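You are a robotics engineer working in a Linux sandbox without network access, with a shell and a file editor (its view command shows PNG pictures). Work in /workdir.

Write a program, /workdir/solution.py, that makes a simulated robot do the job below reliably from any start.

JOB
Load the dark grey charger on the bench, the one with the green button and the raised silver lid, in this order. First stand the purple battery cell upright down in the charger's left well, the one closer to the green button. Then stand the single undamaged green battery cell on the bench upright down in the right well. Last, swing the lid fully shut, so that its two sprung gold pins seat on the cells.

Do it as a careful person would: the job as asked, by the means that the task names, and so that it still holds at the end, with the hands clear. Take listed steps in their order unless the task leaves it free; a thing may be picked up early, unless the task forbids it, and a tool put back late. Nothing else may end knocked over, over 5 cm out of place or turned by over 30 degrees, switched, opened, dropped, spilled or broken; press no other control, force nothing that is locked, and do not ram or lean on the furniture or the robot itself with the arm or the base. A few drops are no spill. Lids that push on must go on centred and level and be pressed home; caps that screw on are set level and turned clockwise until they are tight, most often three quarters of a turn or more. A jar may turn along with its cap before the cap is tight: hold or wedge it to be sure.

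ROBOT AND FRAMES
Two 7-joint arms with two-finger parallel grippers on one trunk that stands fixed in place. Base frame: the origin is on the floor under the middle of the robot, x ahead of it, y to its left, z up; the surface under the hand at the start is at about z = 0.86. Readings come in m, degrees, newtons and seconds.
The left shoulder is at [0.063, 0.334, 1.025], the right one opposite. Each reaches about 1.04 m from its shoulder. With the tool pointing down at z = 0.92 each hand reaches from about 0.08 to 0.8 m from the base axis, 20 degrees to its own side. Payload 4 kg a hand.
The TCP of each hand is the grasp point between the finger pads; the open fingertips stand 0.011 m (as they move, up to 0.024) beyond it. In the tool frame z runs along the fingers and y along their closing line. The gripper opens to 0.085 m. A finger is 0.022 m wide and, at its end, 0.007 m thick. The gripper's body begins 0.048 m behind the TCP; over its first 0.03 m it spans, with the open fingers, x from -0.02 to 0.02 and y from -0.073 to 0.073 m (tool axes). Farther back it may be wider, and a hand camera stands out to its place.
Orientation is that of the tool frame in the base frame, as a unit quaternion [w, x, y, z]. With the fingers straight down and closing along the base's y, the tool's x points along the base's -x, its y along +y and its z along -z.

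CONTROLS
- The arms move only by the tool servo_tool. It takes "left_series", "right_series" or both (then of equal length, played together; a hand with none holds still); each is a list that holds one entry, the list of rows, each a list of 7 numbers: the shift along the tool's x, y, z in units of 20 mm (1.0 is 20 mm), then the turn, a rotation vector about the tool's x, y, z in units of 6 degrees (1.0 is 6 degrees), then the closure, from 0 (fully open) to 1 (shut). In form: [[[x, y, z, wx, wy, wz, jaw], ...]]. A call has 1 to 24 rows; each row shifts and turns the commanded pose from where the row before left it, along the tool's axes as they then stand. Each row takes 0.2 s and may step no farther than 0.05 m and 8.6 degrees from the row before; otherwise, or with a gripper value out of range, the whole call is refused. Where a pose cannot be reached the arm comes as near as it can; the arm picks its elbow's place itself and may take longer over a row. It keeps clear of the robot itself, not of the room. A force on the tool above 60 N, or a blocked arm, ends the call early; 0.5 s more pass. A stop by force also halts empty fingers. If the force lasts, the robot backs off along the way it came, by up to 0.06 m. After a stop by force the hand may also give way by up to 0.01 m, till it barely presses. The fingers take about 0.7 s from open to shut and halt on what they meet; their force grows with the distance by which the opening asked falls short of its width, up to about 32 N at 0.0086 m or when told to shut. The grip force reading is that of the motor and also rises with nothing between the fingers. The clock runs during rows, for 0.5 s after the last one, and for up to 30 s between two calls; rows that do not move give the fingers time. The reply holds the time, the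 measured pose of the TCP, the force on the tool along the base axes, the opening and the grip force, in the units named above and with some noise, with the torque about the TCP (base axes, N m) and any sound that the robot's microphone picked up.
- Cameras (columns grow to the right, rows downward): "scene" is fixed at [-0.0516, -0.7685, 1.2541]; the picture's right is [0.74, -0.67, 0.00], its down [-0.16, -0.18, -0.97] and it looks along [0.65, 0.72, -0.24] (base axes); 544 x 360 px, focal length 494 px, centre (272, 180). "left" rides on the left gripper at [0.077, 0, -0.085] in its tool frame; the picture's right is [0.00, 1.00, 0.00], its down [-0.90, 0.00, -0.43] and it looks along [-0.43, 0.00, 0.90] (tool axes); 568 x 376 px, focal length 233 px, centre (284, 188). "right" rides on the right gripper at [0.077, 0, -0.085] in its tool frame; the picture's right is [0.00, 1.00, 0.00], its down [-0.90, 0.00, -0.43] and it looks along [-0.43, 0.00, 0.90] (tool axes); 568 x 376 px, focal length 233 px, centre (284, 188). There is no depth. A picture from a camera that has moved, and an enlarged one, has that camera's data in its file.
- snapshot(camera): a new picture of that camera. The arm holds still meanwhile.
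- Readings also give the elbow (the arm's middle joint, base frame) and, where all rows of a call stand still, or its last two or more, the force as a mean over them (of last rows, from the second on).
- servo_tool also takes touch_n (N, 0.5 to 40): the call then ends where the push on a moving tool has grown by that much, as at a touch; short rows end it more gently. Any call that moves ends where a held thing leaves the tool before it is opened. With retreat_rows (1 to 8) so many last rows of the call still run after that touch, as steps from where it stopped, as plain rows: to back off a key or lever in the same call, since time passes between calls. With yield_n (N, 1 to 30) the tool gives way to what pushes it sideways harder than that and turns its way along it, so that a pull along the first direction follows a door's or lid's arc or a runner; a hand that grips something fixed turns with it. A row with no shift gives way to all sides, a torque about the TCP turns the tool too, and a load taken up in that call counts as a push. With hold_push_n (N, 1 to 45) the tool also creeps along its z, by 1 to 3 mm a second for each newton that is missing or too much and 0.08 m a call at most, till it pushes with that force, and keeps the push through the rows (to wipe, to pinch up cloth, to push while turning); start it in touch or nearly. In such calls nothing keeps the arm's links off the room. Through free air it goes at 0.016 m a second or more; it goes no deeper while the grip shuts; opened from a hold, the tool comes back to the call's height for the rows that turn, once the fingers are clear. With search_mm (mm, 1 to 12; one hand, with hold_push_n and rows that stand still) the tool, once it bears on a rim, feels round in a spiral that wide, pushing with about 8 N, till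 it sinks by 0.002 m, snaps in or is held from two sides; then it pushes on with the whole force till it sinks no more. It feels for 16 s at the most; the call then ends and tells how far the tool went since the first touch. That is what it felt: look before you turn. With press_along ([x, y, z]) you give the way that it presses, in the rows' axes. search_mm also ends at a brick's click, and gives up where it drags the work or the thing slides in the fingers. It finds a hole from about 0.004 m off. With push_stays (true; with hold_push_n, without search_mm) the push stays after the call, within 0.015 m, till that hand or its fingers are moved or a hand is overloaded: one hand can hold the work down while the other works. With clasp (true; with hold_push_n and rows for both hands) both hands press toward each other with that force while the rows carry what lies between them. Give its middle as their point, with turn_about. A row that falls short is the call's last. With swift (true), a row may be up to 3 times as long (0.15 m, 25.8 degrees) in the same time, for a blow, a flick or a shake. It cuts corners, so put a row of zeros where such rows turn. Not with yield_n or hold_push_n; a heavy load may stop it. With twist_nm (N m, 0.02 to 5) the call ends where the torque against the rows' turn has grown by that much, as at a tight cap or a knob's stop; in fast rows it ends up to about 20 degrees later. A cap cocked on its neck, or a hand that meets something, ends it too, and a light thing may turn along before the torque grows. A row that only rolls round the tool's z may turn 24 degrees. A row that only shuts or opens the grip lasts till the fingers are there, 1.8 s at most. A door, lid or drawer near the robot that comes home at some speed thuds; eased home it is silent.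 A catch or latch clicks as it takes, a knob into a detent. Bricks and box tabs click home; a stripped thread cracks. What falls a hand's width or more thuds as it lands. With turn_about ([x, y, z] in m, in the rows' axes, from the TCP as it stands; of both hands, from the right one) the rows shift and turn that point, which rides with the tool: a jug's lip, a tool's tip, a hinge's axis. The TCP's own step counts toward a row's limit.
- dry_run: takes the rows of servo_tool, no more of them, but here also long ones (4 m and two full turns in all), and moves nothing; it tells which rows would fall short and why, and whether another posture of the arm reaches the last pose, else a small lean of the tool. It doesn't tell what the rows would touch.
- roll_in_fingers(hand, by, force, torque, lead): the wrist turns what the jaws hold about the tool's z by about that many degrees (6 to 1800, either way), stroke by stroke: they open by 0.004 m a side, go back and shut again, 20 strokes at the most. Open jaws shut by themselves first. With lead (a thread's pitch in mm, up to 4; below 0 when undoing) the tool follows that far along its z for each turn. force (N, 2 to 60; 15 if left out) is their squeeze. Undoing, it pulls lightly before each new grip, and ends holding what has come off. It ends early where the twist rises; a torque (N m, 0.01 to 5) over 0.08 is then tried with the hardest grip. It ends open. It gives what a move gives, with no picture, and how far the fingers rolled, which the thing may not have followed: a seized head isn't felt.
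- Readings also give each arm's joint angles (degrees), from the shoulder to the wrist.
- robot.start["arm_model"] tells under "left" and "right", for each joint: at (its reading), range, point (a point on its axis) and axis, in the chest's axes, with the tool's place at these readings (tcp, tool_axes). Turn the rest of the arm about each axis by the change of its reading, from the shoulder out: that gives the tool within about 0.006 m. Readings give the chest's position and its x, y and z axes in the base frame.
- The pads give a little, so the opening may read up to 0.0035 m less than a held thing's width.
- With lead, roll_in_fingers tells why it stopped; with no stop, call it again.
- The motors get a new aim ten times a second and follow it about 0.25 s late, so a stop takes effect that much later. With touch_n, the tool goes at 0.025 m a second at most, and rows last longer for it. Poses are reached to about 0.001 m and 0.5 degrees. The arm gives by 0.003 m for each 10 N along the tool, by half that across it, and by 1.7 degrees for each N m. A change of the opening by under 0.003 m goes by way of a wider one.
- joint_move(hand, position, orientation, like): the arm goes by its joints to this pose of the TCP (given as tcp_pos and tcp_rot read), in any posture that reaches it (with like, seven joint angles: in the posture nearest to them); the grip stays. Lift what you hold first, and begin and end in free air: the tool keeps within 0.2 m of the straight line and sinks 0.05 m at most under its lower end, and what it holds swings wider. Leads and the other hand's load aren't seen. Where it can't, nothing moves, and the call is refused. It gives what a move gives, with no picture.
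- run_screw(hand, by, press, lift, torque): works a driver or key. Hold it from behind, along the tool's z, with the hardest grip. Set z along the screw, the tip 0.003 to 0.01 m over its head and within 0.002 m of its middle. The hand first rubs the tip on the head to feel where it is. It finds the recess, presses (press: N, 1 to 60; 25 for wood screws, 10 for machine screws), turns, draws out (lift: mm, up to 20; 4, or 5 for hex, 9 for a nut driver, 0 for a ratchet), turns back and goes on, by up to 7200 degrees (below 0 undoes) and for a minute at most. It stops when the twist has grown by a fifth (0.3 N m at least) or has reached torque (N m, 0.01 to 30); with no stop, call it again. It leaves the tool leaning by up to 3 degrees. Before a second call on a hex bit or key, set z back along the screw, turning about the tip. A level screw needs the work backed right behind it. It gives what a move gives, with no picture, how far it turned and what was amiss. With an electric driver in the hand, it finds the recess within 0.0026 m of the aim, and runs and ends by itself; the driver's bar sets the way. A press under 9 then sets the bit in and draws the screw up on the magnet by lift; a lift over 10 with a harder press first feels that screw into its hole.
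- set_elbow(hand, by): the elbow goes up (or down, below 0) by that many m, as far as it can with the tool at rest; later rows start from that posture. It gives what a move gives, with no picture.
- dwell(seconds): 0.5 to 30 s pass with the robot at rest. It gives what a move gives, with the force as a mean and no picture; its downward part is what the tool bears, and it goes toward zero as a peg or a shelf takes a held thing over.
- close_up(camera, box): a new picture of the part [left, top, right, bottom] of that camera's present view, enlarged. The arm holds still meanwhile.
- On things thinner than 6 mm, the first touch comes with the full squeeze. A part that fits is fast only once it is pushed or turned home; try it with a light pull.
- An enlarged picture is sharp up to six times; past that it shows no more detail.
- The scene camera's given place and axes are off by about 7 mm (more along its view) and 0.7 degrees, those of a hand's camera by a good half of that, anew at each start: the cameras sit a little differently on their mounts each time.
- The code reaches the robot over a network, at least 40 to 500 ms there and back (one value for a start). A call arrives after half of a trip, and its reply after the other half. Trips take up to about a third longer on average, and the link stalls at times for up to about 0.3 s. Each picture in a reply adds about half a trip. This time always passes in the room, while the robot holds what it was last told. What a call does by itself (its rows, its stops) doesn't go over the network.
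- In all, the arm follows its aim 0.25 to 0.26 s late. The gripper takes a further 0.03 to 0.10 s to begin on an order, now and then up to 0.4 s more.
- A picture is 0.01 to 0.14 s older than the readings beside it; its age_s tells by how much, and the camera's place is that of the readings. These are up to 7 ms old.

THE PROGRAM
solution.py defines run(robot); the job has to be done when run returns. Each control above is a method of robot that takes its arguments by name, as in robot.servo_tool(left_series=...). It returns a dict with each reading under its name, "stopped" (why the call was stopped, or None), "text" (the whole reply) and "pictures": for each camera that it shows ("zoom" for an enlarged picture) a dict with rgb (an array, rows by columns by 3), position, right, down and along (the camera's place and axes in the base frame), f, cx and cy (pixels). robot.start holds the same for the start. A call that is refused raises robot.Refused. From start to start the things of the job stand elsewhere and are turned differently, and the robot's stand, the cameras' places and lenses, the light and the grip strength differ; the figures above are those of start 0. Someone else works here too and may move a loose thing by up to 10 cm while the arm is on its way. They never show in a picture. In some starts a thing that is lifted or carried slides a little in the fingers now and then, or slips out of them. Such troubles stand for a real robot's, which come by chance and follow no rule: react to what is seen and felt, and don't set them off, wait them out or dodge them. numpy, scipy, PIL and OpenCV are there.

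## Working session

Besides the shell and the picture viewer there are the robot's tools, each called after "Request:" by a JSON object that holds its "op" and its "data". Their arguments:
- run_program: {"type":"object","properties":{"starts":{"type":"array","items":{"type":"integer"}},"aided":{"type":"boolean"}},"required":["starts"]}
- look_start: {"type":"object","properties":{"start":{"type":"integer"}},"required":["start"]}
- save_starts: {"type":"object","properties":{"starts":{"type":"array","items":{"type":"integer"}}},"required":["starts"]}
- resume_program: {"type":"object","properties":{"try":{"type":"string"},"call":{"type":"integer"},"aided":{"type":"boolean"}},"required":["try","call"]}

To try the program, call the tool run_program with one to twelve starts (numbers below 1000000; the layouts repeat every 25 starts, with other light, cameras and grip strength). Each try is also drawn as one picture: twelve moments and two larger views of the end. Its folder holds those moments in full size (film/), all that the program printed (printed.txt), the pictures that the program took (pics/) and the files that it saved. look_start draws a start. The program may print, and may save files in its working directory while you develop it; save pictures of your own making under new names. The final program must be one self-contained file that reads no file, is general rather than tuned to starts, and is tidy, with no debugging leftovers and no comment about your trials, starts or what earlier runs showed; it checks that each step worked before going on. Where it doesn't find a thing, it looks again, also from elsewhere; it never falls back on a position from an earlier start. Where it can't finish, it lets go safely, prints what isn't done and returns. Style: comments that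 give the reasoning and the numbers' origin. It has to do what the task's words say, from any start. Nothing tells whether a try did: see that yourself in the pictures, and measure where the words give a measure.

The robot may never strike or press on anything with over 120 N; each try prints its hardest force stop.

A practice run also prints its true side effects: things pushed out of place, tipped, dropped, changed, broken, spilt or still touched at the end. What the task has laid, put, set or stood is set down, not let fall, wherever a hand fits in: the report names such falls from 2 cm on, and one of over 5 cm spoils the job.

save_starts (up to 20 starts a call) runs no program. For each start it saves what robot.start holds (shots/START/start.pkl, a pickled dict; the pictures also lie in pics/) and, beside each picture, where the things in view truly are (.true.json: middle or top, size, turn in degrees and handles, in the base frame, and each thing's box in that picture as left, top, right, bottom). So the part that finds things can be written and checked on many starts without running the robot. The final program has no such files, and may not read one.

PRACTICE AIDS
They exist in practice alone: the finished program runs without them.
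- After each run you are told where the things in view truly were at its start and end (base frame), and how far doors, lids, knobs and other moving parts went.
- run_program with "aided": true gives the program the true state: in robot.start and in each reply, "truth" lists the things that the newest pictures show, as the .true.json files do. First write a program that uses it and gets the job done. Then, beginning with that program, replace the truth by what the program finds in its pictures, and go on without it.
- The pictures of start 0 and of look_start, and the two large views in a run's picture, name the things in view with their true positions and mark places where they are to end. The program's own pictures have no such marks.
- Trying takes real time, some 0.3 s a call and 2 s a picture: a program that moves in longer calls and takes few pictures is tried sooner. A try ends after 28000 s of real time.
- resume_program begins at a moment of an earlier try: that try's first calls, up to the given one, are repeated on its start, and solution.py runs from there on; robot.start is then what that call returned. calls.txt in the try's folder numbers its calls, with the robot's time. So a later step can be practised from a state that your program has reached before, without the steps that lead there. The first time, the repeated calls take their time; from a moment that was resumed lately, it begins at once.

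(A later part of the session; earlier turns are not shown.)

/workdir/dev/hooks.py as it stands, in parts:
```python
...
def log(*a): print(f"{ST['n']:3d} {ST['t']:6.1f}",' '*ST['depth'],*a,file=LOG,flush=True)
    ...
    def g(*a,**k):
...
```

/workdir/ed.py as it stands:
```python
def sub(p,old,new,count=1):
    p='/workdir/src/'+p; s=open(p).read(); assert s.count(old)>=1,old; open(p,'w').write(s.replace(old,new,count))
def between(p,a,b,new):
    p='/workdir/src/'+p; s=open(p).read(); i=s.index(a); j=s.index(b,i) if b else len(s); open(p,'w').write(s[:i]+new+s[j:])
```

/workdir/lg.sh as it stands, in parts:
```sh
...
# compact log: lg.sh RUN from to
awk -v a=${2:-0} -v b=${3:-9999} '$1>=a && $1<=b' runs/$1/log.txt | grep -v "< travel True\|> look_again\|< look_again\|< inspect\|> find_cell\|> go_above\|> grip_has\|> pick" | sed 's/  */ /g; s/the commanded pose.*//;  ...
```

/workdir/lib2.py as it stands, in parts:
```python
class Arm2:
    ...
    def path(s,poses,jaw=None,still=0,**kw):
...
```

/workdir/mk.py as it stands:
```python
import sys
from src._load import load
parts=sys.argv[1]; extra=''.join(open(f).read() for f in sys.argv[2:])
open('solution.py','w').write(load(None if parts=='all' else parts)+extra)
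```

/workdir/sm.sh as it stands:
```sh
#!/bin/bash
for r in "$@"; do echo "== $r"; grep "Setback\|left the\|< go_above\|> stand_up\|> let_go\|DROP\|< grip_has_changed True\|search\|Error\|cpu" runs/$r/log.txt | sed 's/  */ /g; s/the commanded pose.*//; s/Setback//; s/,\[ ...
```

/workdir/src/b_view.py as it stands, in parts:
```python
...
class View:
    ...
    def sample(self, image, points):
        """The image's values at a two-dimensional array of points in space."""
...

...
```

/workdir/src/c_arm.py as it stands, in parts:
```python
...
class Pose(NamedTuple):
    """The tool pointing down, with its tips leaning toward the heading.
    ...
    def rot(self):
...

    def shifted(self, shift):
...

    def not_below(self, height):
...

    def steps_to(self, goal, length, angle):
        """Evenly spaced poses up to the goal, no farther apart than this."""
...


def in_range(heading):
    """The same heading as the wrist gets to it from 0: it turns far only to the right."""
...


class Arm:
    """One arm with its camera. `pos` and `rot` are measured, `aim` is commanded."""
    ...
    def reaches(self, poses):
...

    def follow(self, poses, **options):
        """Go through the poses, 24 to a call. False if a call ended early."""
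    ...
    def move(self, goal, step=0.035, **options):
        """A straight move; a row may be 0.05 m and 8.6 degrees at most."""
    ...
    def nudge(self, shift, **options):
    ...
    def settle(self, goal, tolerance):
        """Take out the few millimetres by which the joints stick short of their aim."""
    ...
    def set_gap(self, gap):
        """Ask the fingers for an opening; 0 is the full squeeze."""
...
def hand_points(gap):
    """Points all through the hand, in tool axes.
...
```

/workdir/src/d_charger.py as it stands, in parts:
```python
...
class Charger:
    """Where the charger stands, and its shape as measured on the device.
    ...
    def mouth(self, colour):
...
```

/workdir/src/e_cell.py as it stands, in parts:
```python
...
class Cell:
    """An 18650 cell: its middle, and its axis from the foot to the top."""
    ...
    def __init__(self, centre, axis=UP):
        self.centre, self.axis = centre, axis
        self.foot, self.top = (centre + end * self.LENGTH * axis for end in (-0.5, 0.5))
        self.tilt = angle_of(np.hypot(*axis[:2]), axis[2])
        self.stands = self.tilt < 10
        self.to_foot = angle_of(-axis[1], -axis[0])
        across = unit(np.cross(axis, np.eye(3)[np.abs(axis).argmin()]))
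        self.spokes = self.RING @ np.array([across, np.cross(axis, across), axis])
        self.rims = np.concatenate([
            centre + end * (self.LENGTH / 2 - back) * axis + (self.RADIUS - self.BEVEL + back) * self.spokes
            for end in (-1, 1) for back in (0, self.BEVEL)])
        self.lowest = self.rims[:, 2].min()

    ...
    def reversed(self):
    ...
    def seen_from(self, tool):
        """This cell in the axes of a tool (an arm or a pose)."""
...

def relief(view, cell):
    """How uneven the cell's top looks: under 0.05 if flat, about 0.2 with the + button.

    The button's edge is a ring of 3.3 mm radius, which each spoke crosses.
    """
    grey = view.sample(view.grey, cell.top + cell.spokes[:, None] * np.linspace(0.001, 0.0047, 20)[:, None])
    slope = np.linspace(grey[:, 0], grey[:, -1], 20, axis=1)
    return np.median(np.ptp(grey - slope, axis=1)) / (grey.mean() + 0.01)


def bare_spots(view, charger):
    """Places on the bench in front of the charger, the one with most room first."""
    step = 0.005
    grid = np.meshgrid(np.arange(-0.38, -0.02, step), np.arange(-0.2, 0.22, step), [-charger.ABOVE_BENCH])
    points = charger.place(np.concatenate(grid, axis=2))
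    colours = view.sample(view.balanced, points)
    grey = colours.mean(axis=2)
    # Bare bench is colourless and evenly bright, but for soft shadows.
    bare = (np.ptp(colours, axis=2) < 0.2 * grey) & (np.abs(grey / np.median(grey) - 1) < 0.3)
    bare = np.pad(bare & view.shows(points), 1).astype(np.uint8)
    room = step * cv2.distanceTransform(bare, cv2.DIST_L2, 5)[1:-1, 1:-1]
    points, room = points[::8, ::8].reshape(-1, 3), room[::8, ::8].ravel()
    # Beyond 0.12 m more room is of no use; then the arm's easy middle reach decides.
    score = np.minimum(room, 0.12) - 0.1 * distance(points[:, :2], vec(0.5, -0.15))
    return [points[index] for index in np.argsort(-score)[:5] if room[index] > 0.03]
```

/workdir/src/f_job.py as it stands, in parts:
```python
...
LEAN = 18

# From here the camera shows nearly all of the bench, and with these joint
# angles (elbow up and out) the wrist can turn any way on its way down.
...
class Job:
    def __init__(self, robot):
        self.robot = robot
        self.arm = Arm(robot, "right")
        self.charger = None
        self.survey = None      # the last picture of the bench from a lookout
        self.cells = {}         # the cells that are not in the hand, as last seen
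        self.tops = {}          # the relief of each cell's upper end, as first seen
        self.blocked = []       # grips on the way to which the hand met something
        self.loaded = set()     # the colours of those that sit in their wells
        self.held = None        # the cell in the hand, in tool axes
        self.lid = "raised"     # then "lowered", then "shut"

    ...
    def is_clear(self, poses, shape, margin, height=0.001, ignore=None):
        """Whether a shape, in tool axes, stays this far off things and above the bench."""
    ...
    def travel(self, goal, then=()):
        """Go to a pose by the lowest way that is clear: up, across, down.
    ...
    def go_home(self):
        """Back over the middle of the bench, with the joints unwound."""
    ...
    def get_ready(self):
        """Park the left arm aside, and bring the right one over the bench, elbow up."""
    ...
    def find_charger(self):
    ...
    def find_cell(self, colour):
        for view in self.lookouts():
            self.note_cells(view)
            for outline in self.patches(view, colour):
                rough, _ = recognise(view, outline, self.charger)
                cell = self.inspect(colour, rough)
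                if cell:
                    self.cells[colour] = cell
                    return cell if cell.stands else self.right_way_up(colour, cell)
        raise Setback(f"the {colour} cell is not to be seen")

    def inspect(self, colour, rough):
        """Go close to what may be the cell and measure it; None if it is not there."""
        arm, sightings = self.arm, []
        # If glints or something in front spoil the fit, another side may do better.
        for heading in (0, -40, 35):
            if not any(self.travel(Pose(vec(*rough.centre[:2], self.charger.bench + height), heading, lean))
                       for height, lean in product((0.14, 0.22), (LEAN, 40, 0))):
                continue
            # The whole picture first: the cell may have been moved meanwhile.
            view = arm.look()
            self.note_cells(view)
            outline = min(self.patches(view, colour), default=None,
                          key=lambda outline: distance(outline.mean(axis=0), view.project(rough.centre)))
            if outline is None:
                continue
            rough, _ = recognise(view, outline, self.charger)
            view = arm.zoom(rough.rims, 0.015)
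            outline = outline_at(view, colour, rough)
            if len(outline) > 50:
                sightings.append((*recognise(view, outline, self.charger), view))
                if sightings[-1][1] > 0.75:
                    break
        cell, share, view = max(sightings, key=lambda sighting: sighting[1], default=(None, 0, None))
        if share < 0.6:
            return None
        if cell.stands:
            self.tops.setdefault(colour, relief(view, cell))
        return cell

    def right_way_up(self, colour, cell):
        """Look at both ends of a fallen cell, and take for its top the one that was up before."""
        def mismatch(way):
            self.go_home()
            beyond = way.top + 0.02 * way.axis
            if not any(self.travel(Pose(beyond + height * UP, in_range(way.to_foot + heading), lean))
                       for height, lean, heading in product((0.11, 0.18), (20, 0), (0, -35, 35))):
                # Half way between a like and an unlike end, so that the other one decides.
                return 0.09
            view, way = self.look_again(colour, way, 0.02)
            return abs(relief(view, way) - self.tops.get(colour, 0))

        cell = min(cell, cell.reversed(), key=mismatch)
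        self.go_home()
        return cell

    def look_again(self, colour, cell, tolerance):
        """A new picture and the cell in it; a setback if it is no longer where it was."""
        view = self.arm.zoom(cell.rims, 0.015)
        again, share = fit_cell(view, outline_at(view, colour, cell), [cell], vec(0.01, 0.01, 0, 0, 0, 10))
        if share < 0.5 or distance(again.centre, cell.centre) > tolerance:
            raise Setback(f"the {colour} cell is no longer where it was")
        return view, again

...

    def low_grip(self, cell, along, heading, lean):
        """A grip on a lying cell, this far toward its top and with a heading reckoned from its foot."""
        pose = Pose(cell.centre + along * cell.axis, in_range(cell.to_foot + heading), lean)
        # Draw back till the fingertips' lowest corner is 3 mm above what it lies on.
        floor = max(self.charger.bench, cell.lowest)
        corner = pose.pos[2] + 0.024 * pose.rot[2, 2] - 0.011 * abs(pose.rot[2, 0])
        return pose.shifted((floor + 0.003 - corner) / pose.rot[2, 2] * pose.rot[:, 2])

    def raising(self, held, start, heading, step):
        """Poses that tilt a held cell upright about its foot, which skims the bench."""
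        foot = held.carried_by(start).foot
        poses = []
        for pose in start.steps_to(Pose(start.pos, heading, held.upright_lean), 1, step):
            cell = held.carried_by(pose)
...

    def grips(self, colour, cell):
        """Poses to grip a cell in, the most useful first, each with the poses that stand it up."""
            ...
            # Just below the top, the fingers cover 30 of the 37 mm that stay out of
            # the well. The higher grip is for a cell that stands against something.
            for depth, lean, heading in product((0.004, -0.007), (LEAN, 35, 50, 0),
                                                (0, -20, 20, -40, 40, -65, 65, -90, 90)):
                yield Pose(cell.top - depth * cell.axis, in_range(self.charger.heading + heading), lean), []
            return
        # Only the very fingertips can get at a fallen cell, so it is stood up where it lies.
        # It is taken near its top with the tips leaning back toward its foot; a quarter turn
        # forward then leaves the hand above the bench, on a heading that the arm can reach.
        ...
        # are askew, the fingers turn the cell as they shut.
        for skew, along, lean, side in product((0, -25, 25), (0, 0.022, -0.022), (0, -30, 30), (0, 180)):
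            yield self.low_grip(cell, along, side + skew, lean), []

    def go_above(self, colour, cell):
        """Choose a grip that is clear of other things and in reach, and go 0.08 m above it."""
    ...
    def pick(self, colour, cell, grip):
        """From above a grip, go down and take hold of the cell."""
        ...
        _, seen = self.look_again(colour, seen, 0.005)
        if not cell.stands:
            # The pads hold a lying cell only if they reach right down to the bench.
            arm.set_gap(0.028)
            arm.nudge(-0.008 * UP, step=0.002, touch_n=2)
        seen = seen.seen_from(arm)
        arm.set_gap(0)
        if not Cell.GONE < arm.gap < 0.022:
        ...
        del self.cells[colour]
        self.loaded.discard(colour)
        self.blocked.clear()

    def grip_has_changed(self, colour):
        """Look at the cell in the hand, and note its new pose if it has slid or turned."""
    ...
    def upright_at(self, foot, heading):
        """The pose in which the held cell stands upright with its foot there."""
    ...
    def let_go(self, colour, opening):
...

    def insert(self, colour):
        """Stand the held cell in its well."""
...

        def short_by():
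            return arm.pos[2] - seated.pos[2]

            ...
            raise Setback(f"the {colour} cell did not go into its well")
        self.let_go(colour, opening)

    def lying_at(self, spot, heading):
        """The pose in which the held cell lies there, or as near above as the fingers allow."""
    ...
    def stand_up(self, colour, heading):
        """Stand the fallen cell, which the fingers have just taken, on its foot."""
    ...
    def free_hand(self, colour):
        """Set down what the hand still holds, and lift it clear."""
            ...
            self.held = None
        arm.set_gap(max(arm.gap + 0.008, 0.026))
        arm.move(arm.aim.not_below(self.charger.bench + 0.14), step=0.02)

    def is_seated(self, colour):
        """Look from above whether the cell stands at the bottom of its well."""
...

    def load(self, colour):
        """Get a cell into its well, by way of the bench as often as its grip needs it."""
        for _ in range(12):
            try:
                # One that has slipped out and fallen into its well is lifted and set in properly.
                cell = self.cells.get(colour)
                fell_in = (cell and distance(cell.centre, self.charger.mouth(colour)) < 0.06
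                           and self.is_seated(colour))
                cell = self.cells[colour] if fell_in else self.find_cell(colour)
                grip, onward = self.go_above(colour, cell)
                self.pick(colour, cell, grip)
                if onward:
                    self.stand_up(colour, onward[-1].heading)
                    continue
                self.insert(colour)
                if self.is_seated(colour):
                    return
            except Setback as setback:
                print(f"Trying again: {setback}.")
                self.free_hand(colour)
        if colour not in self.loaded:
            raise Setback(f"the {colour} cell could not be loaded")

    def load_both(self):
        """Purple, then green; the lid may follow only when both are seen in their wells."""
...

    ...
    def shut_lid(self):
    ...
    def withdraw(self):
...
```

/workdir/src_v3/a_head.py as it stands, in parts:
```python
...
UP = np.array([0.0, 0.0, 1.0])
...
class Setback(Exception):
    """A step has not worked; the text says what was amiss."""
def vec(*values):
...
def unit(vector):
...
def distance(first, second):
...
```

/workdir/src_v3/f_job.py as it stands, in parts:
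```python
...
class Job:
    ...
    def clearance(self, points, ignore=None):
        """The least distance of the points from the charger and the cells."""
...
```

View /workdir/pics/m.png

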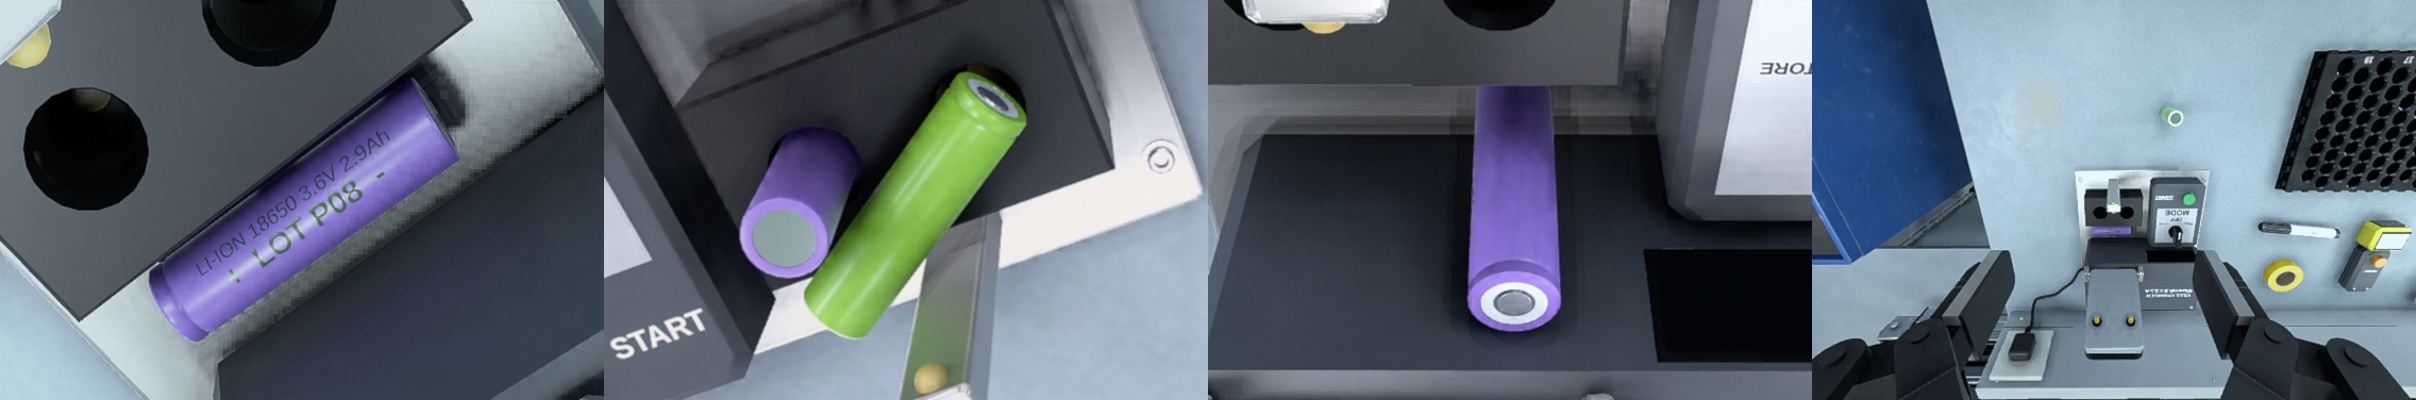

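```bash
cd /workdir && cat > /tmp/e5.py <<'EOF'
import sys; sys.path.insert(0,'/workdir')
from ed import *
F='f_job.py'; E='e_cell.py'
between(F,'''    def load(self, colour):''','''    def load_both(self):''','''    def load(self, colour):
        """Get a cell into its well, by way of the bench as often as its grip needs it."""
        for _ in range(12):
            try:
                cell = self.find_cell(colour)
                grip, onward = self.go_above(colour, cell)
                self.pick(colour, cell, grip)
                if onward:
                    self.stand_up(colour, onward[-1].heading)
                else:
                    self.insert(colour)
            except Setback as setback:
                print(f"Trying again: {setback}.")
                self.free_hand(colour)
            # Even a cell that has slipped out near its well may have dropped into it.
            cell = self.cells.get(colour)
            if cell and distance(cell.centre, self.charger.mouth(colour)) < 0.06 and self.is_seated(colour):
                return
        raise Setback(f"the {colour} cell could not be loaded")

''')
sub(F,'''        self.loaded.discard(colour)
        self.blocked.clear()''','''        self.blocked.clear()''')
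# ends
sub(E,"self.stands = self.tilt < 10","self.stands = not 10 < self.tilt < 170")
between(E,'''def relief(view, cell):''','''def bare_spots(''','''def relief(view, cell):
    """Which end the cell's top is: below 0 for the flat one, above 0 for the one with the + button.

    The button's edge is a ring of 3.3 mm radius. Spokes that cross it vary by
    0.2 of their brightness or more, those on the flat end by under 0.03.
    """
    grey = view.sample(view.grey, cell.top + cell.spokes[:, None] * np.linspace(0.001, 0.0047, 20)[:, None])
    slope = np.linspace(grey[:, 0], grey[:, -1], 20, axis=1)
    return np.median(np.ptp(grey - slope, axis=1)) / (grey.mean() + 0.01) - 0.1


''')
sub(F,'''        if cell.stands:
            self.tops.setdefault(colour, relief(view, cell))
        return cell
''','''        if not cell.stands:
            return self.right_way_up(colour, cell)
        # After a fall it may even stand on its head.
        end = np.sign(relief(view, cell))
        return cell if end == self.tops.setdefault(colour, end) else cell.reversed()
''')
sub(F,'''                    return cell if cell.stands else self.right_way_up(colour, cell)
''','''                    return cell
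''')
sub(F,"# the relief of each cell's upper end, as first seen","# the sign of the relief of each cell's upper end, as first seen")
between(F,'''    def right_way_up(self, colour, cell):''','''    def look_again(''','''    def right_way_up(self, colour, cell):
        """Look at both ends of a fallen cell, and take for its top the one that was up before."""
        def likeness(way):
            self.go_home()
            beyond = way.top + 0.02 * way.axis
            if not any(self.travel(Pose(beyond + height * UP, in_range(way.to_foot + heading), lean))
                       for height, lean, heading in product((0.11, 0.18), (20, 0), (0, -35, 35))):
                return 0
            # One never seen standing is taken to have stood like the other, or flat end up.
            top = self.tops.setdefault(colour, min(self.tops.values(), default=-1))
            return top * relief(*self.look_again(colour, way, 0.02))

        self.cells[colour] = cell
        cell = max(cell, cell.reversed(), key=likeness)
        self.go_home()
        return cell

''')
between(F,'''    def low_grip(self''','''    def raising(self''','''    def low_grip(self, cell, along, heading, lean):
        """A grip on a fallen cell, this far toward its top and with a heading reckoned from its foot."""
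        pose = Pose(cell.centre + along * cell.axis, in_range(cell.to_foot + heading), lean)
        # Draw back till the fingertips' lowest corner is 4 mm above what the cell lies on.
        reach = -0.024 * pose.rot[2, 2] + 0.011 * abs(pose.rot[2, 0])
        return pose.shifted((reach - Cell.RADIUS + 0.004) / pose.rot[2, 2] * pose.rot[:, 2])

''')
sub(F,'''            # the well. The higher grip is for a cell that stands against something.
            for depth, lean, heading in product((0.004, -0.007), (LEAN, 35, 50, 0),
                                                (0, -20, 20, -40, 40, -65, 65, -90, 90)):
                yield Pose(cell.top - depth * cell.axis, in_range(self.charger.heading + heading), lean), []
''','''            # the well. The higher grip is for a cell that stands against something.
            # One on its head has to be laid down first, which takes a strong lean.
            leans = (LEAN, 35, 50, 0) if cell.tilt < 90 else (50, 35)
            for depth, lean, heading in product((0.004, -0.007), leans, (0, -20, 20, -40, 40, -65, 65, -90, 90)):
                place = cell.centre + (Cell.LENGTH / 2 - depth) * UP
                yield Pose(place, in_range(self.charger.heading + heading), lean), []
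''')
sub(F,"(0, 0.022, -0.022), (0, -30, 30), (0, 180))","(0, 0.022, -0.022), (0, -30, 30, 45), (0, 180))")
sub(F,"arm.nudge(-0.008 * UP, step=0.002, touch_n=2)","arm.nudge(-0.009 * UP, step=0.002, touch_n=2)")
between(F,'''    def insert(self, colour):''','''        def short_by():''','''    def go_near_well(self, colour, seated):
        """Carry the held cell to where its slow way to the well begins; returns that way's corners."""
        # The foot 35 mm above the mouth leaves the fingertips 10 mm above the post.
        over, low = (seated.shifted((Charger.WELL_DEPTH + lift) * UP) for lift in (0.035, 0.008))
        hand = hand_points(self.WELL_OPENING)
        if self.is_clear(over.steps_to(seated, 0.01, 10), hand, 0.002):
            # What falls on the charger may lodge where no finger fits, so the cell comes in
            # low, from in front and from its own side; only if that is barred, from above.
            side = np.sign(Charger.WELLS[colour][1])
            for offset in (vec(-0.09, 0.03 * side, 0.005), vec(0, 0, 0.055)):
                near = over.shifted(self.charger.axes @ offset)
                if (self.is_clear(near.steps_to(over, 0.01, 10), np.r_[hand, self.held.rims], 0.005)
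                        and self.travel(near, then=[over, seated])):
                    return over, low
        raise Setback(f"the {colour} cell needs another grip")

    def insert(self, colour):
        """Stand the held cell in its well."""
        arm, charger = self.arm, self.charger
        for _ in range(4):
            seated = self.upright_at(charger.mouth(colour) - charger.WELL_DEPTH * UP, charger.heading)
            over, low = self.go_near_well(colour, seated)
            if self.grip_has_changed(colour):
                continue
            if not arm.follow(arm.aim.steps_to(over, 0.01, 7) + over.steps_to(low, 0.01, 7), touch_n=3):
                raise Setback(f"the {colour} cell did not get to its well")
            arm.settle(low, 0.0008)
            if not self.grip_has_changed(colour):
                break
        else:
            raise Setback(f"the {colour} cell keeps moving in the fingers")

''')
sub(F,"self.let_go(colour, opening)\n\n    def lying_at","self.let_go(colour, WELL_OPENING)\n\n    def lying_at")
sub(F,"self.WELL_OPENING","WELL_OPENING")
sub(F,'''# From here the camera shows''','''# Opened this far at a well, the fingers stay 4 mm off the cell in the other one.
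WELL_OPENING = 0.026

# From here the camera shows''')
sub(F,"arm.set_gap(max(arm.gap + 0.008, 0.026))","arm.set_gap(max(arm.gap + 0.008, WELL_OPENING))")
EOF
python3 /tmp/e5.py && cat > t_grips.py <<'EOF'
from src._load import load as L
exec(L('abcdef'))
np.set_printoptions(precision=3,suppress=True,linewidth=200)
j=Job.__new__(Job); j.charger=Charger(vec(0,0,0.9),0)
for name,c,a,other in (('top',(-0.014,0.001,0.909),(0.8,-0.6,0),True),('lean',(0.056,0.023,0.896),(0.33,0,0.94),False),('trough',(0.046,-0.004,0.873),(0,1,0),False)):
    j.cells={'purple':Cell(vec(0,0.02,0.904))} if other else {}
    cell=Cell(vec(*c),unit(vec(*a)))
    for op,m in ((0.045,0.005),(0.028,0.001)):
        ok=[g for g,o in j.grips('green',cell) if j.is_clear(g.shifted(0.08*UP).steps_to(g,0.015,10),hand_points(op),m,ignore='green')]
        print(name,op,len(ok),[(g.pos,round(g.heading),g.lean) for g in ok[:3]])
# the way in
for colour in ('purple','green'):
  for slid in (0,0.02):
    j.cells={'purple':Cell(vec(0,0.02,0.904))} if colour=='green' else {}
    j.held=Cell(vec(0,0,0.8925-slid)).seen_from(Pose(vec(0,0,0.921),0,18))
    seated=j.upright_at(j.charger.mouth(colour)-0.028*UP,0); over=seated.shifted(0.063*UP); near=over.shifted(vec(-0.09,0.03*np.sign(Charger.WELLS[colour][1]),0.005))
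    sh=np.r_[hand_points(0.026),j.held.rims]
    print(colour,slid,np.array([j.charger.clearance(p.pos+sh@p.rot.T,[c.rims for c in j.cells.values()]) for p in [near]+near.steps_to(over,0.01,10)])*1000)
EOF
python3 t_grips.py
```

```text
top 0.045 0 []
top 0.028 0 []
lean 0.045 0 []
lean 0.028 0 []
trough 0.045 0 []
trough 0.028 0 []
purple 0 [38.487 30.883 24.632 20.981 16.652 12.925 11.775 11.275 12.008 15.921 22.285]
purple 0.02 [52.385 44.663 36.536 29.005 22.555 17.928 14.9   12.067 12.008 15.921 22.285]
green 0 [38.487 30.883 24.632 20.981 16.652 12.925 11.775 11.275 12.008 15.921 21.8  ]
green 0.02 [52.385 44.663 36.536 29.005 22.555 17.928 14.9   12.067 12.008 15.921 21.8  ]
```

```bash
cd /workdir && cat > t_grips2.py <<'EOF'
from src._load import load as L
exec(L('abcdef'))
np.set_printoptions(precision=3,suppress=True,linewidth=200)
j=Job.__new__(Job); j.charger=Charger(vec(0,0,0.9),0); H=hand_points(0.026)
for name,c,a,other in (('top',(-0.014,0.001,0.909),(0.8,-0.6,0),True),('lean',(0.056,0.023,0.896),(0.33,0,0.94),False),('trough',(0.046,-0.004,0.873),(0,1,0),False)):
    j.cells={'purple':Cell(vec(0,0.02,0.904))} if other else {}
    cell=Cell(vec(*c),unit(vec(*a))); R=[]
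    for skew,along,lean,side in product((0,-25,25),(0,0.011,-0.011,0.022,-0.022,0.03,-0.03),range(-60,61,15),(0,180)):
        g=j.low_grip(cell,along,side+skew,lean); P=np.concatenate([p.pos+H@p.rot.T for p in g.shifted(0.08*UP).steps_to(g,0.03,10)])
        R.append((round(j.charger.clearance(P,[c.rims for c in j.cells.values()])*1000,1),skew,along,lean,side,round(g.heading)))
    print(name,sorted(R)[::-1][:6])
EOF
python3 t_grips2.py | sed 's/np.float64//g'
```

```text
top [((4.0), 0, -0.03, 60, 180, -37), ((4.0), 0, -0.03, -60, 0, -217), ((3.9), -25, -0.03, 60, 180, -62), ((3.9), -25, -0.03, -60, 0, -242), ((2.7), -25, -0.03, 45, 180, -62), ((2.7), -25, -0.03, -45, 0, -242)]
lean [((0.3), 0, 0.011, 45, 180, 0), ((0.3), 0, 0.011, -45, 0, -180), ((0.2), 0, 0.03, 60, 180, 0), ((0.2), 0, 0.03, -60, 0, -180), ((0.0), 25, 0.03, 60, 180, 25), ((0.0), 25, 0.03, 60, 0, -155)]
trough [((0.0), 25, 0.03, 60, 180, -245), ((0.0), 25, 0.03, 60, 0, -65), ((0.0), 25, 0.03, 45, 180, -245), ((0.0), 25, 0.03, 45, 0, -65), ((0.0), 25, 0.03, 30, 180, -245), ((0.0), 25, 0.03, 30, 0, -65)]
```

```bash
cd /workdir && cat > dev/flip.py <<'EOF'

def test(robot):
    r=dict(robot.dwell(seconds=0.5)); r['pictures']={s:robot.snapshot(camera=s)['pictures'][s] for s in ('left','right')}; robot.start=r
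    job=Job(robot); job.arm.closure=1-job.arm.gap/0.085; job.arm.set_gap(0.085); job.arm.move(job.arm.aim.not_below(1.17))
    job.get_ready(); job.find_charger(); job.tops['purple']=-1
    job.load_both(); job.shut_lid(); job.withdraw()
EOF
python3 mk.py all dev/hooks.py dev/flip.py; sed -n 50,56p runs/025_start59/calls.txt
```

```text
50 68.3 s servo_tool
51 68.5 s dry_run
52 69.5 s servo_tool
53 69.7 s close_up
54 70.1 s dry_run
55 73.5 s servo_tool
56 74.6 s joint_move
```

Request:
{"op": "resume_program", "data": {"try": "025_start59", "call": 53, "aided": true}}

```text
start 59: the program ran to its end; ended at 437 s after 243 calls; force stops 0; side effects: none; picture: runs/026_start59/film.png
truly, at the start (base frame, m): purple battery cell middle [0.666, 0.115, 0.892], turned -111.0 degrees; left charger well top [0.73, -0.055, 0.872], turned 180.0 degrees; green battery cell middle [0.625, -0.061, 0.892], turned 149.0 degrees; right charger well top [0.73, -0.095, 0.872], turned 180.0 degrees; charger lid middle [0.817, -0.075, 1.004], turned to 100.0 degrees (shut 0.0, open 100.0); module tray middle [0.562, 0.41, 0.87], turned 180.0 degrees; charger start button middle [0.705, 0.034, 0.904], slid to -0.0 (shut 0.0, open 0.004); sponge middle [0.45, -0.57, 0.976]; tin lid middle [0.63, -0.55, 1.068], turned -90.0 degrees
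truly, at the end (base frame, m): purple battery cell middle [0.73, -0.055, 0.904], turned 29.0 degrees; left charger well top [0.73, -0.055, 0.872], turned 180.0 degrees; green battery cell middle [0.73, -0.095, 0.904], turned -87.0 degrees; right charger well top [0.73, -0.095, 0.872], turned 180.0 degrees; charger lid middle [0.749, -0.075, 0.954], turned to -0.0 degrees (shut 0.0, open 100.0); module tray middle [0.562, 0.41, 0.87], turned 180.0 degrees; charger start button middle [0.705, 0.034, 0.904], slid to -0.0 (shut 0.0, open 0.004)
truly, parts that move: charger lid turns from 0 (shut) to 100 (open) degrees: 100 at the start, -0 to 100 on the way, -0 at the end; charger start button slides from 0 (shut) to 4 (open) mm: -0 at the start, -0 to -0 on the way, -0 at the end; charger mode switch turns from -60 (shut) to 60 (open) degrees: 0 at the start, 0 to 0 on the way, 0 at the end; scan button slides from 0 (shut) to 4 (open) mm: -0 at the start, -0 to -0 on the way, -0 at the end; kitchen scale tare button slides from 0 (shut) to 2 (open) mm: -0 at the start, -0 to -0 on the way, -0 at the end; charger left contact pin slides from 0 (shut) to 4 (open) mm: -0 at the start, -0 to 2.5 on the way, 2.4 at the end; charger right contact pin slides from 0 (shut) to 4 (open) mm: -0 at the start, -0 to 2.5 on the way, 2.4 at the end
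Trying again: the purple cell needs another grip.
```

```bash
cd /workdir && cat > dev/lid.py <<'EOF'

# ---- dev: the first swing of the lid is broken off
_sw=Job.swing_lid; CUT={'left':1,'armed':False}
def _swing(self,angle):
    CUT['armed']=CUT['left']>0; CUT['left']-=1
    try: return _sw(self,angle)
    finally: CUT['armed']=False
Job.swing_lid=_swing
_follow=Arm.follow
def _f(self,poses,**o):
    if CUT['armed'] and len(poses)>25:
        CUT['armed']=False
        k=int(len(poses)*(0.25,0.5,0.75)[int(round(self.pos[1]/0.05+0.5))%3]); log('CUT',k,len(poses))
        _follow(self,poses[:k]); return False
    return _follow(self,poses,**o)
Arm.follow=_f
EOF
python3 mk.py all dev/hooks.py dev/lid.py; grep -h " charger \[" runs/0*/log.txt >/dev/null; for r in runs/0[01]*_start*/; do l=$r/log.txt; [ -f $l ] && echo $(basename $r | sed 's/.*start//') $(grep -m1 " charger \[" $l | sed 's/.*charger \[//; s/\].*//'); done | awk 'NF>2{printf "%d:(%d,%d) ", $1%25,$2,$3}' | tr ' ' '\n' | sort -n -u | tr '\n' ' '
```

```text
0:(630,-224) 1:(679,-74) 4:(680,-75) 6:(630,-126) 7:(679,-75) 10:(729,-74) 
```

Request:
{"op": "run_program", "data": {"starts": [50,62,78,77], "aided": true}}

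```text
start 50: the program ran to its end; ended at 241 s after 209 calls; force stops 0; side effects: none; picture: runs/027_start50/film.png
truly, at the start (base frame, m): purple battery cell middle [0.406, -0.136, 0.892], turned 25.0 degrees; left charger well top [0.63, -0.205, 0.872], turned 180.0 degrees; green battery cell middle [0.287, -0.214, 0.892], turned -109.0 degrees; right charger well top [0.63, -0.245, 0.872], turned 180.0 degrees; charger lid middle [0.717, -0.225, 1.004], turned to 100.0 degrees (shut 0.0, open 100.0); marker pen middle [0.574, 0.05, 0.869], turned -96.0 degrees; charger start button middle [0.605, -0.116, 0.904], slid to -0.0 (shut 0.0, open 0.004); charger mode switch middle [0.662, -0.129, 0.912], turned to 0.0 degrees (shut -60.0, open 60.0); insulating tape middle [0.674, 0.05, 0.869], turned 180.0 degrees; scan button middle [0.626, 0.19, 0.89], slid to -0.0 (shut 0.0, open 0.004); code reader middle [0.632, 0.19, 0.876], turned 180.0 degrees; module tray middle [0.406, 0.26, 0.87], turned 180.0 degrees; tin lid middle [0.53, -0.7, 1.068], turned -90.0 degrees
truly, at the end (base frame, m): purple battery cell middle [0.63, -0.206, 0.904], turned 111.0 degrees; left charger well top [0.63, -0.205, 0.872], turned 180.0 degrees; green battery cell middle [0.63, -0.245, 0.905], turned -113.0 degrees; right charger well top [0.63, -0.245, 0.872], turned 180.0 degrees; charger lid middle [0.649, -0.225, 0.954], turned to -0.0 degrees (shut 0.0, open 100.0); charger start button middle [0.605, -0.116, 0.904], slid to -0.0 (shut 0.0, open 0.004); module tray middle [0.406, 0.26, 0.87], turned 180.0 degrees; marker pen middle [0.574, 0.05, 0.869], turned -96.0 degrees; kitchen scale tare button middle [0.553, 0.355, 0.879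], slid to -0.0 (shut 0.0, open 0.002); charger mode switch middle [0.662, -0.129, 0.912], turned to 0.0 degrees (shut -60.0, open 60.0); kitchen scale middle [0.639, 0.41, 0.869], turned -90.0 degrees
truly, parts that move: charger lid turns from 0 (shut) to 100 (open) degrees: 100 at the start, -0 to 100 on the way, -0 at the end; charger start button slides from 0 (shut) to 4 (open) mm: -0 at the start, -0 to -0 on the way, -0 at the end; charger mode switch turns from -60 (shut) to 60 (open) degrees: 0 at the start, 0 to 0 on the way, 0 at the end; scan button slides from 0 (shut) to 4 (open) mm: -0 at the start, -0 to -0 on the way, -0 at the end; kitchen scale tare button slides from 0 (shut) to 2 (open) mm: -0 at the start, -0 to -0 on the way, -0 at the end; charger right contact pin slides from 0 (shut) to 4 (open) mm: -0 at the start, -0 to 2.5 on the way, 2.4 at the end; charger left contact pin slides from 0 (shut) to 4 (open) mm: -0 at the start, -0 to 2.4 on the way, 2.4 at the end
Trying again: the cell slipped out.
Trying again: the lid did not follow the hand.
Done: both cells are in their wells and the lid is latched.

start 62: the program ran to its end; ended at 171 s after 124 calls; force stops 0; side effects: none; picture: runs/027_start62/film.png
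truly, at the start (base frame, m): purple battery cell middle [0.435, 0.142, 0.892], turned -58.0 degrees; left charger well top [0.68, -0.005, 0.872], turned 180.0 degrees; green battery cell middle [0.357, 0.041, 0.892], turned -66.0 degrees; right charger well top [0.68, -0.045, 0.872], turned 180.0 degrees; charger lid middle [0.767, -0.025, 1.004], turned to 100.0 degrees (shut 0.0, open 100.0); charger start button middle [0.655, 0.084, 0.904], slid to -0.0 (shut 0.0, open 0.004); sponge middle [0.4, -0.52, 0.976]; tin lid middle [0.58, -0.5, 1.068], turned -90.0 degrees
truly, at the end (base frame, m): purple battery cell middle [0.68, -0.005, 0.904], turned -58.0 degrees; left charger well top [0.68, -0.005, 0.872], turned 180.0 degrees; green battery cell middle [0.68, -0.045, 0.904], turned -65.0 degrees; right charger well top [0.68, -0.045, 0.872], turned 180.0 degrees; charger lid middle [0.699, -0.025, 0.954], turned to -0.0 degrees (shut 0.0, open 100.0); module tray middle [0.562, 0.593, 0.87], turned 180.0 degrees; charger start button middle [0.655, 0.084, 0.904], slid to -0.0 (shut 0.0, open 0.004)
truly, parts that move: charger lid turns from 0 (shut) to 100 (open) degrees: 100 at the start, -0 to 100 on the way, -0 at the end; charger start button slides from 0 (shut) to 4 (open) mm: -0 at the start, -0 to -0 on the way, -0 at the end; charger mode switch turns from -60 (shut) to 60 (open) degrees: 0 at the start, 0 to 0 on the way, 0 at the end; charger right contact pin slides from 0 (shut) to 4 (open) mm: -0 at the start, -0 to 2.5 on the way, 2.4 at the end; charger left contact pin slides from 0 (shut) to 4 (open) mm: -0 at the start, -0 to 2.5 on the way, 2.4 at the end
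Trying again: the lid did not follow the hand.
Done: both cells are in their wells and the lid is latched.

start 78: the program ran to its end; ended at 189 s after 135 calls; force stops 0; side effects: none; picture: runs/027_start78/film.png
truly, at the start (base frame, m): purple battery cell middle [0.52, -0.054, 0.892], turned 10.0 degrees; left charger well top [0.68, -0.105, 0.872], turned 180.0 degrees; green battery cell middle [0.502, -0.143, 0.892], turned 102.0 degrees; right charger well top [0.68, -0.145, 0.872], turned 180.0 degrees; charger lid middle [0.767, -0.125, 1.004], turned to 100.0 degrees (shut 0.0, open 100.0); charger start button middle [0.655, -0.016, 0.904], slid to -0.0 (shut 0.0, open 0.004)
truly, at the end (base frame, m): purple battery cell middle [0.681, -0.105, 0.904], turned 9.0 degrees; left charger well top [0.68, -0.105, 0.872], turned 180.0 degrees; green battery cell middle [0.68, -0.145, 0.904], turned 102.0 degrees; right charger well top [0.68, -0.145, 0.872], turned 180.0 degrees; charger lid middle [0.699, -0.125, 0.954], turned to -0.0 degrees (shut 0.0, open 100.0); module tray middle [0.562, 0.433, 0.87], turned 180.0 degrees; charger start button middle [0.655, -0.016, 0.904], slid to -0.0 (shut 0.0, open 0.004); charger mode switch middle [0.712, -0.029, 0.912], turned to 0.0 degrees (shut -60.0, open 60.0)
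truly, parts that move: charger lid turns from 0 (shut) to 100 (open) degrees: 100 at the start, -0 to 100 on the way, -0 at the end; charger start button slides from 0 (shut) to 4 (open) mm: -0 at the start, -0 to -0 on the way, -0 at the end; charger mode switch turns from -60 (shut) to 60 (open) degrees: 0 at the start, 0 to 0 on the way, 0 at the end; charger right contact pin slides from 0 (shut) to 4 (open) mm: -0 at the start, -0 to 2.5 on the way, 2.4 at the end; charger left contact pin slides from 0 (shut) to 4 (open) mm: -0 at the start, -0 to 2.4 on the way, 2.4 at the end
Trying again: the lid did not follow the hand.
Done: both cells are in their wells and the lid is latched.

start 77: the program ran to its end; ended at 153 s after 139 calls; force stops 0; side effects: none; picture: runs/027_start77/film.png
truly, at the start (base frame, m): purple battery cell middle [0.587, 0.061, 0.892], turned 109.0 degrees; left charger well top [0.68, -0.055, 0.872], turned -180.0 degrees; green battery cell middle [0.36, -0.047, 0.892], turned -20.0 degrees; right charger well top [0.68, -0.095, 0.872], turned -180.0 degrees; charger lid middle [0.767, -0.075, 1.004], turned to 100.0 degrees (shut 0.0, open 100.0)
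truly, at the end (base frame, m): purple battery cell middle [0.68, -0.055, 0.904], turned 108.0 degrees; left charger well top [0.68, -0.055, 0.872], turned -180.0 degrees; green battery cell middle [0.68, -0.096, 0.904], turned -21.0 degrees; right charger well top [0.68, -0.095, 0.872], turned -180.0 degrees; charger lid middle [0.699, -0.075, 0.954], turned to -0.0 degrees (shut 0.0, open 100.0); module tray middle [0.469, 0.41, 0.87], turned -180.0 degrees; charger start button middle [0.655, 0.034, 0.904], slid to -0.0 (shut 0.0, open 0.004); kitchen scale tare button middle [0.616, 0.505, 0.879], slid to -0.0 (shut 0.0, open 0.002); charger mode switch middle [0.712, 0.021, 0.912], turned to 0.0 degrees (shut -60.0, open 60.0)
truly, parts that move: charger lid turns from 0 (shut) to 100 (open) degrees: 100 at the start, -0 to 100 on the way, -0 at the end; kitchen scale tare button slides from 0 (shut) to 2 (open) mm: -0 at the start, -0 to -0 on the way, -0 at the end; charger start button slides from 0 (shut) to 4 (open) mm: -0 at the start, -0 to -0 on the way, -0 at the end; charger mode switch turns from -60 (shut) to 60 (open) degrees: 0 at the start, 0 to 0 on the way, 0 at the end; charger right contact pin slides from 0 (shut) to 4 (open) mm: -0 at the start, -0 to 2.5 on the way, 2.4 at the end; charger left contact pin slides from 0 (shut) to 4 (open) mm: -0 at the start, -0 to 2.5 on the way, 2.4 at the end; scan button slides from 0 (shut) to 4 (open) mm: -0 at the start, -0 to -0 on the way, -0 at the end
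Trying again: the lid did not follow the hand.
Done: both cells are in their wells and the lid is latched.
```

```bash
cd /workdir && for r in 027_start50 027_start62 027_start78 027_start77; do echo "$r: $(grep 'CUT\|lid angle\|> press_lid' runs/$r/log.txt | awk '{$1="";$2="";printf "%s;",$0}')  search: $(grep -c search_mm runs/$r/log.txt)"; done; ./sm.sh 027_start50 | head -8;  awk '/> press_lid/{p=1} p' runs/027_start62/log.txt | sed 's/  */ /g; s/the commanded pose.*//; s/the force on the tool changed by as much as was asked/TOUCH/' | cut -c1-140 | head
```

```text
027_start50:   lid angle 99;  CUT 25 34;  lid angle None;  lid angle None;  lid angle None;  > press_lid 60;  search: 0
027_start62:   lid angle 99;  CUT 8 34;  lid angle 79;  > press_lid 30;  search: 1
027_start78:   lid angle 100;  CUT 17 35;  lid angle 59;  > press_lid 30;  search: 2
027_start77:   lid angle 100;  CUT 26 35;  lid angle None;  lid angle None;  lid angle None;  > press_lid 60;  search: 0
== 027_start50
 37 32.7 < go_above [Pose([ 406.1 -137. 922.7],1,18)
 47 43.2 servo {} [ 539.6 -174.7 1012.3] F [-0.6 0.7 0.6] 0.0 stopped in row 1 (right hand): the hel
 47 43.2 ! travel ('the cell slipped out')
 81 87.5 < go_above [Pose([ 413.7 -108.2 890.4],-219,-45)
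 89 96.8 > stand_up purple -135
 92 104.4 > let_go purple 0.04
107 120.6 < go_above [Pose([ 467.3 -155.1 922.7],1,18)
113 149.5 > press_lid 30
116 156.7 servo {'touch_n': 12} [ 653.4 -24.4 1015. ] F [-0.2 1.3 2.3] 0.0 
117 159.2 servo {'touch_n': 12} [ 651.9 -24.4 1011.6] F [-0.6 0.5 0.1] 0.0 heard: click | stopped in row 9 (right hand): TOUCH; 
119 163.3 servo {'touch_n': 2} [ 653.1 -23.8 1011.7] F [ 0. -0.4 0. ] 0.0 stopped in row 13 (right hand): TOUCH; 
122 167.6 > travel Pose([ 360. -80. 1170.],0,18)
124 170.8 < travel True
124 170.8 cpu 5.2
```

```bash
cd /workdir && cat > dev/far.py <<'EOF'

def test(robot):
    job=Job(robot); job.get_ready(); job.find_charger(); arm=job.arm; raw=robot.robot
    arm.robot=raw
    def ok(p,*then): return arm.reaches([*arm.aim.steps_to(p,0.1,30),*then])
    job.go_home()
    for x,y in ((0.67,0.195),(0.70,0.25),(0.72,0.29),(0.62,0.30),(0.50,0.30),(0.40,0.28),(0.30,0.15),(0.28,-0.335),(0.22,-0.25),(0.22,-0.05),(0.25,0.08),(0.6,-0.33),(0.72,-0.25),(0.80,0.15)):
        cell=Cell(vec(x,y,0.8925))
        ins=next(((h,z,l) for h in (0,-40,35) for z,l in product((0.14,0.22),(18,40,0)) if ok(Pose(vec(x,y,0.86+z),h,l))),None)
        g=next((g for g,o in job.grips('purple',cell) if job.is_clear([g],hand_points(0.045),0.005) and ok(g.shifted(0.08*UP),g)),None)
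        log('FAR',x,y,'inspect',ins,'grip',g and (round(g.heading),g.lean,round(g.pos[2],3)))
EOF
python3 mk.py all dev/hooks.py dev/far.py
```

```text
(no output)
```

Request:
{"op": "run_program", "data": {"starts": [84], "aided": true}}

```text
start 84: the program ran to its end; ended at 71 s after 188 calls; force stops 0; side effects: none; picture: runs/028_start84/film.png
truly, at the start (base frame, m): purple battery cell middle [0.666, 0.115, 0.892], turned -111.0 degrees; left charger well top [0.73, -0.055, 0.872], turned 180.0 degrees; green battery cell middle [0.625, -0.061, 0.892], turned 149.0 degrees; right charger well top [0.73, -0.095, 0.872], turned 180.0 degrees; charger lid middle [0.817, -0.075, 1.004], turned to 100.0 degrees (shut 0.0, open 100.0); module tray middle [0.562, 0.41, 0.87], turned 180.0 degrees; sponge middle [0.45, -0.57, 0.976]; tin lid middle [0.63, -0.55, 1.068], turned -90.0 degrees; charger start button middle [0.705, 0.034, 0.904], slid to -0.0 (shut 0.0, open 0.004); quarantine tin middle [0.63, -0.55, 1.014], turned -90.0 degrees
truly, at the end (base frame, m): purple battery cell middle [0.666, 0.115, 0.892], turned -111.0 degrees; left charger well top [0.73, -0.055, 0.872], turned 180.0 degrees; green battery cell middle [0.625, -0.061, 0.892], turned 149.0 degrees; right charger well top [0.73, -0.095, 0.872], turned 180.0 degrees; charger lid middle [0.817, -0.075, 1.004], turned to 100.0 degrees (shut 0.0, open 100.0); module tray middle [0.562, 0.41, 0.87], turned 180.0 degrees
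truly, parts that move: charger lid turns from 0 (shut) to 100 (open) degrees: 100 at the start, 100 to 100 on the way, 100 at the end; charger start button slides from 0 (shut) to 4 (open) mm: -0 at the start, -0 to -0 on the way, -0 at the end; charger mode switch turns from -60 (shut) to 60 (open) degrees: 0 at the start, 0 to 0 on the way, 0 at the end; charger right contact pin slides from 0 (shut) to 4 (open) mm: -0 at the start, -0 to -0 on the way, -0 at the end; charger left contact pin slides from 0 (shut) to 4 (open) mm: -0 at the start, -0 to -0 on the way, -0 at the end; scan button slides from 0 (shut) to 4 (open) mm: -0 at the start, -0 to -0 on the way, -0 at the end
```

```bash
cd /workdir && grep -h "FAR\|Error" runs/028_start84/log.txt | cut -c12-120
```

```text
 FAR 0.67 0.195 inspect (0, 0.14, 40) grip (1, 35, np.float64(0.921))
 FAR 0.7 0.25 inspect (35, 0.14, 40) grip (21, 35, np.float64(0.921))
 FAR 0.72 0.29 inspect None grip (21, 50, np.float64(0.921))
 FAR 0.62 0.3 inspect (35, 0.14, 40) grip (21, 35, np.float64(0.921))
 FAR 0.5 0.3 inspect (0, 0.14, 40) grip (41, 18, np.float64(0.921))
 FAR 0.4 0.28 inspect (0, 0.14, 18) grip (1, 18, np.float64(0.921))
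 FAR 0.3 0.15 inspect (0, 0.14, 18) grip (1, 18, np.float64(0.921))
 FAR 0.28 -0.335 inspect (0, 0.14, 18) grip (-39, 18, np.float64(0.921))
 FAR 0.22 -0.25 inspect (0, 0.14, 18) grip (-39, 18, np.float64(0.921))
 FAR 0.22 -0.05 inspect (0, 0.14, 18) grip (1, 18, np.float64(0.921))
 FAR 0.25 0.08 inspect (0, 0.14, 18) grip (1, 18, np.float64(0.921))
 FAR 0.6 -0.33 inspect (0, 0.14, 18) grip (1, 18, np.float64(0.921))
 FAR 0.72 -0.25 inspect (0, 0.14, 18) grip (1, 18, np.float64(0.921))
 FAR 0.8 0.15 inspect (35, 0.14, 40) grip (1, 50, np.float64(0.921))
```

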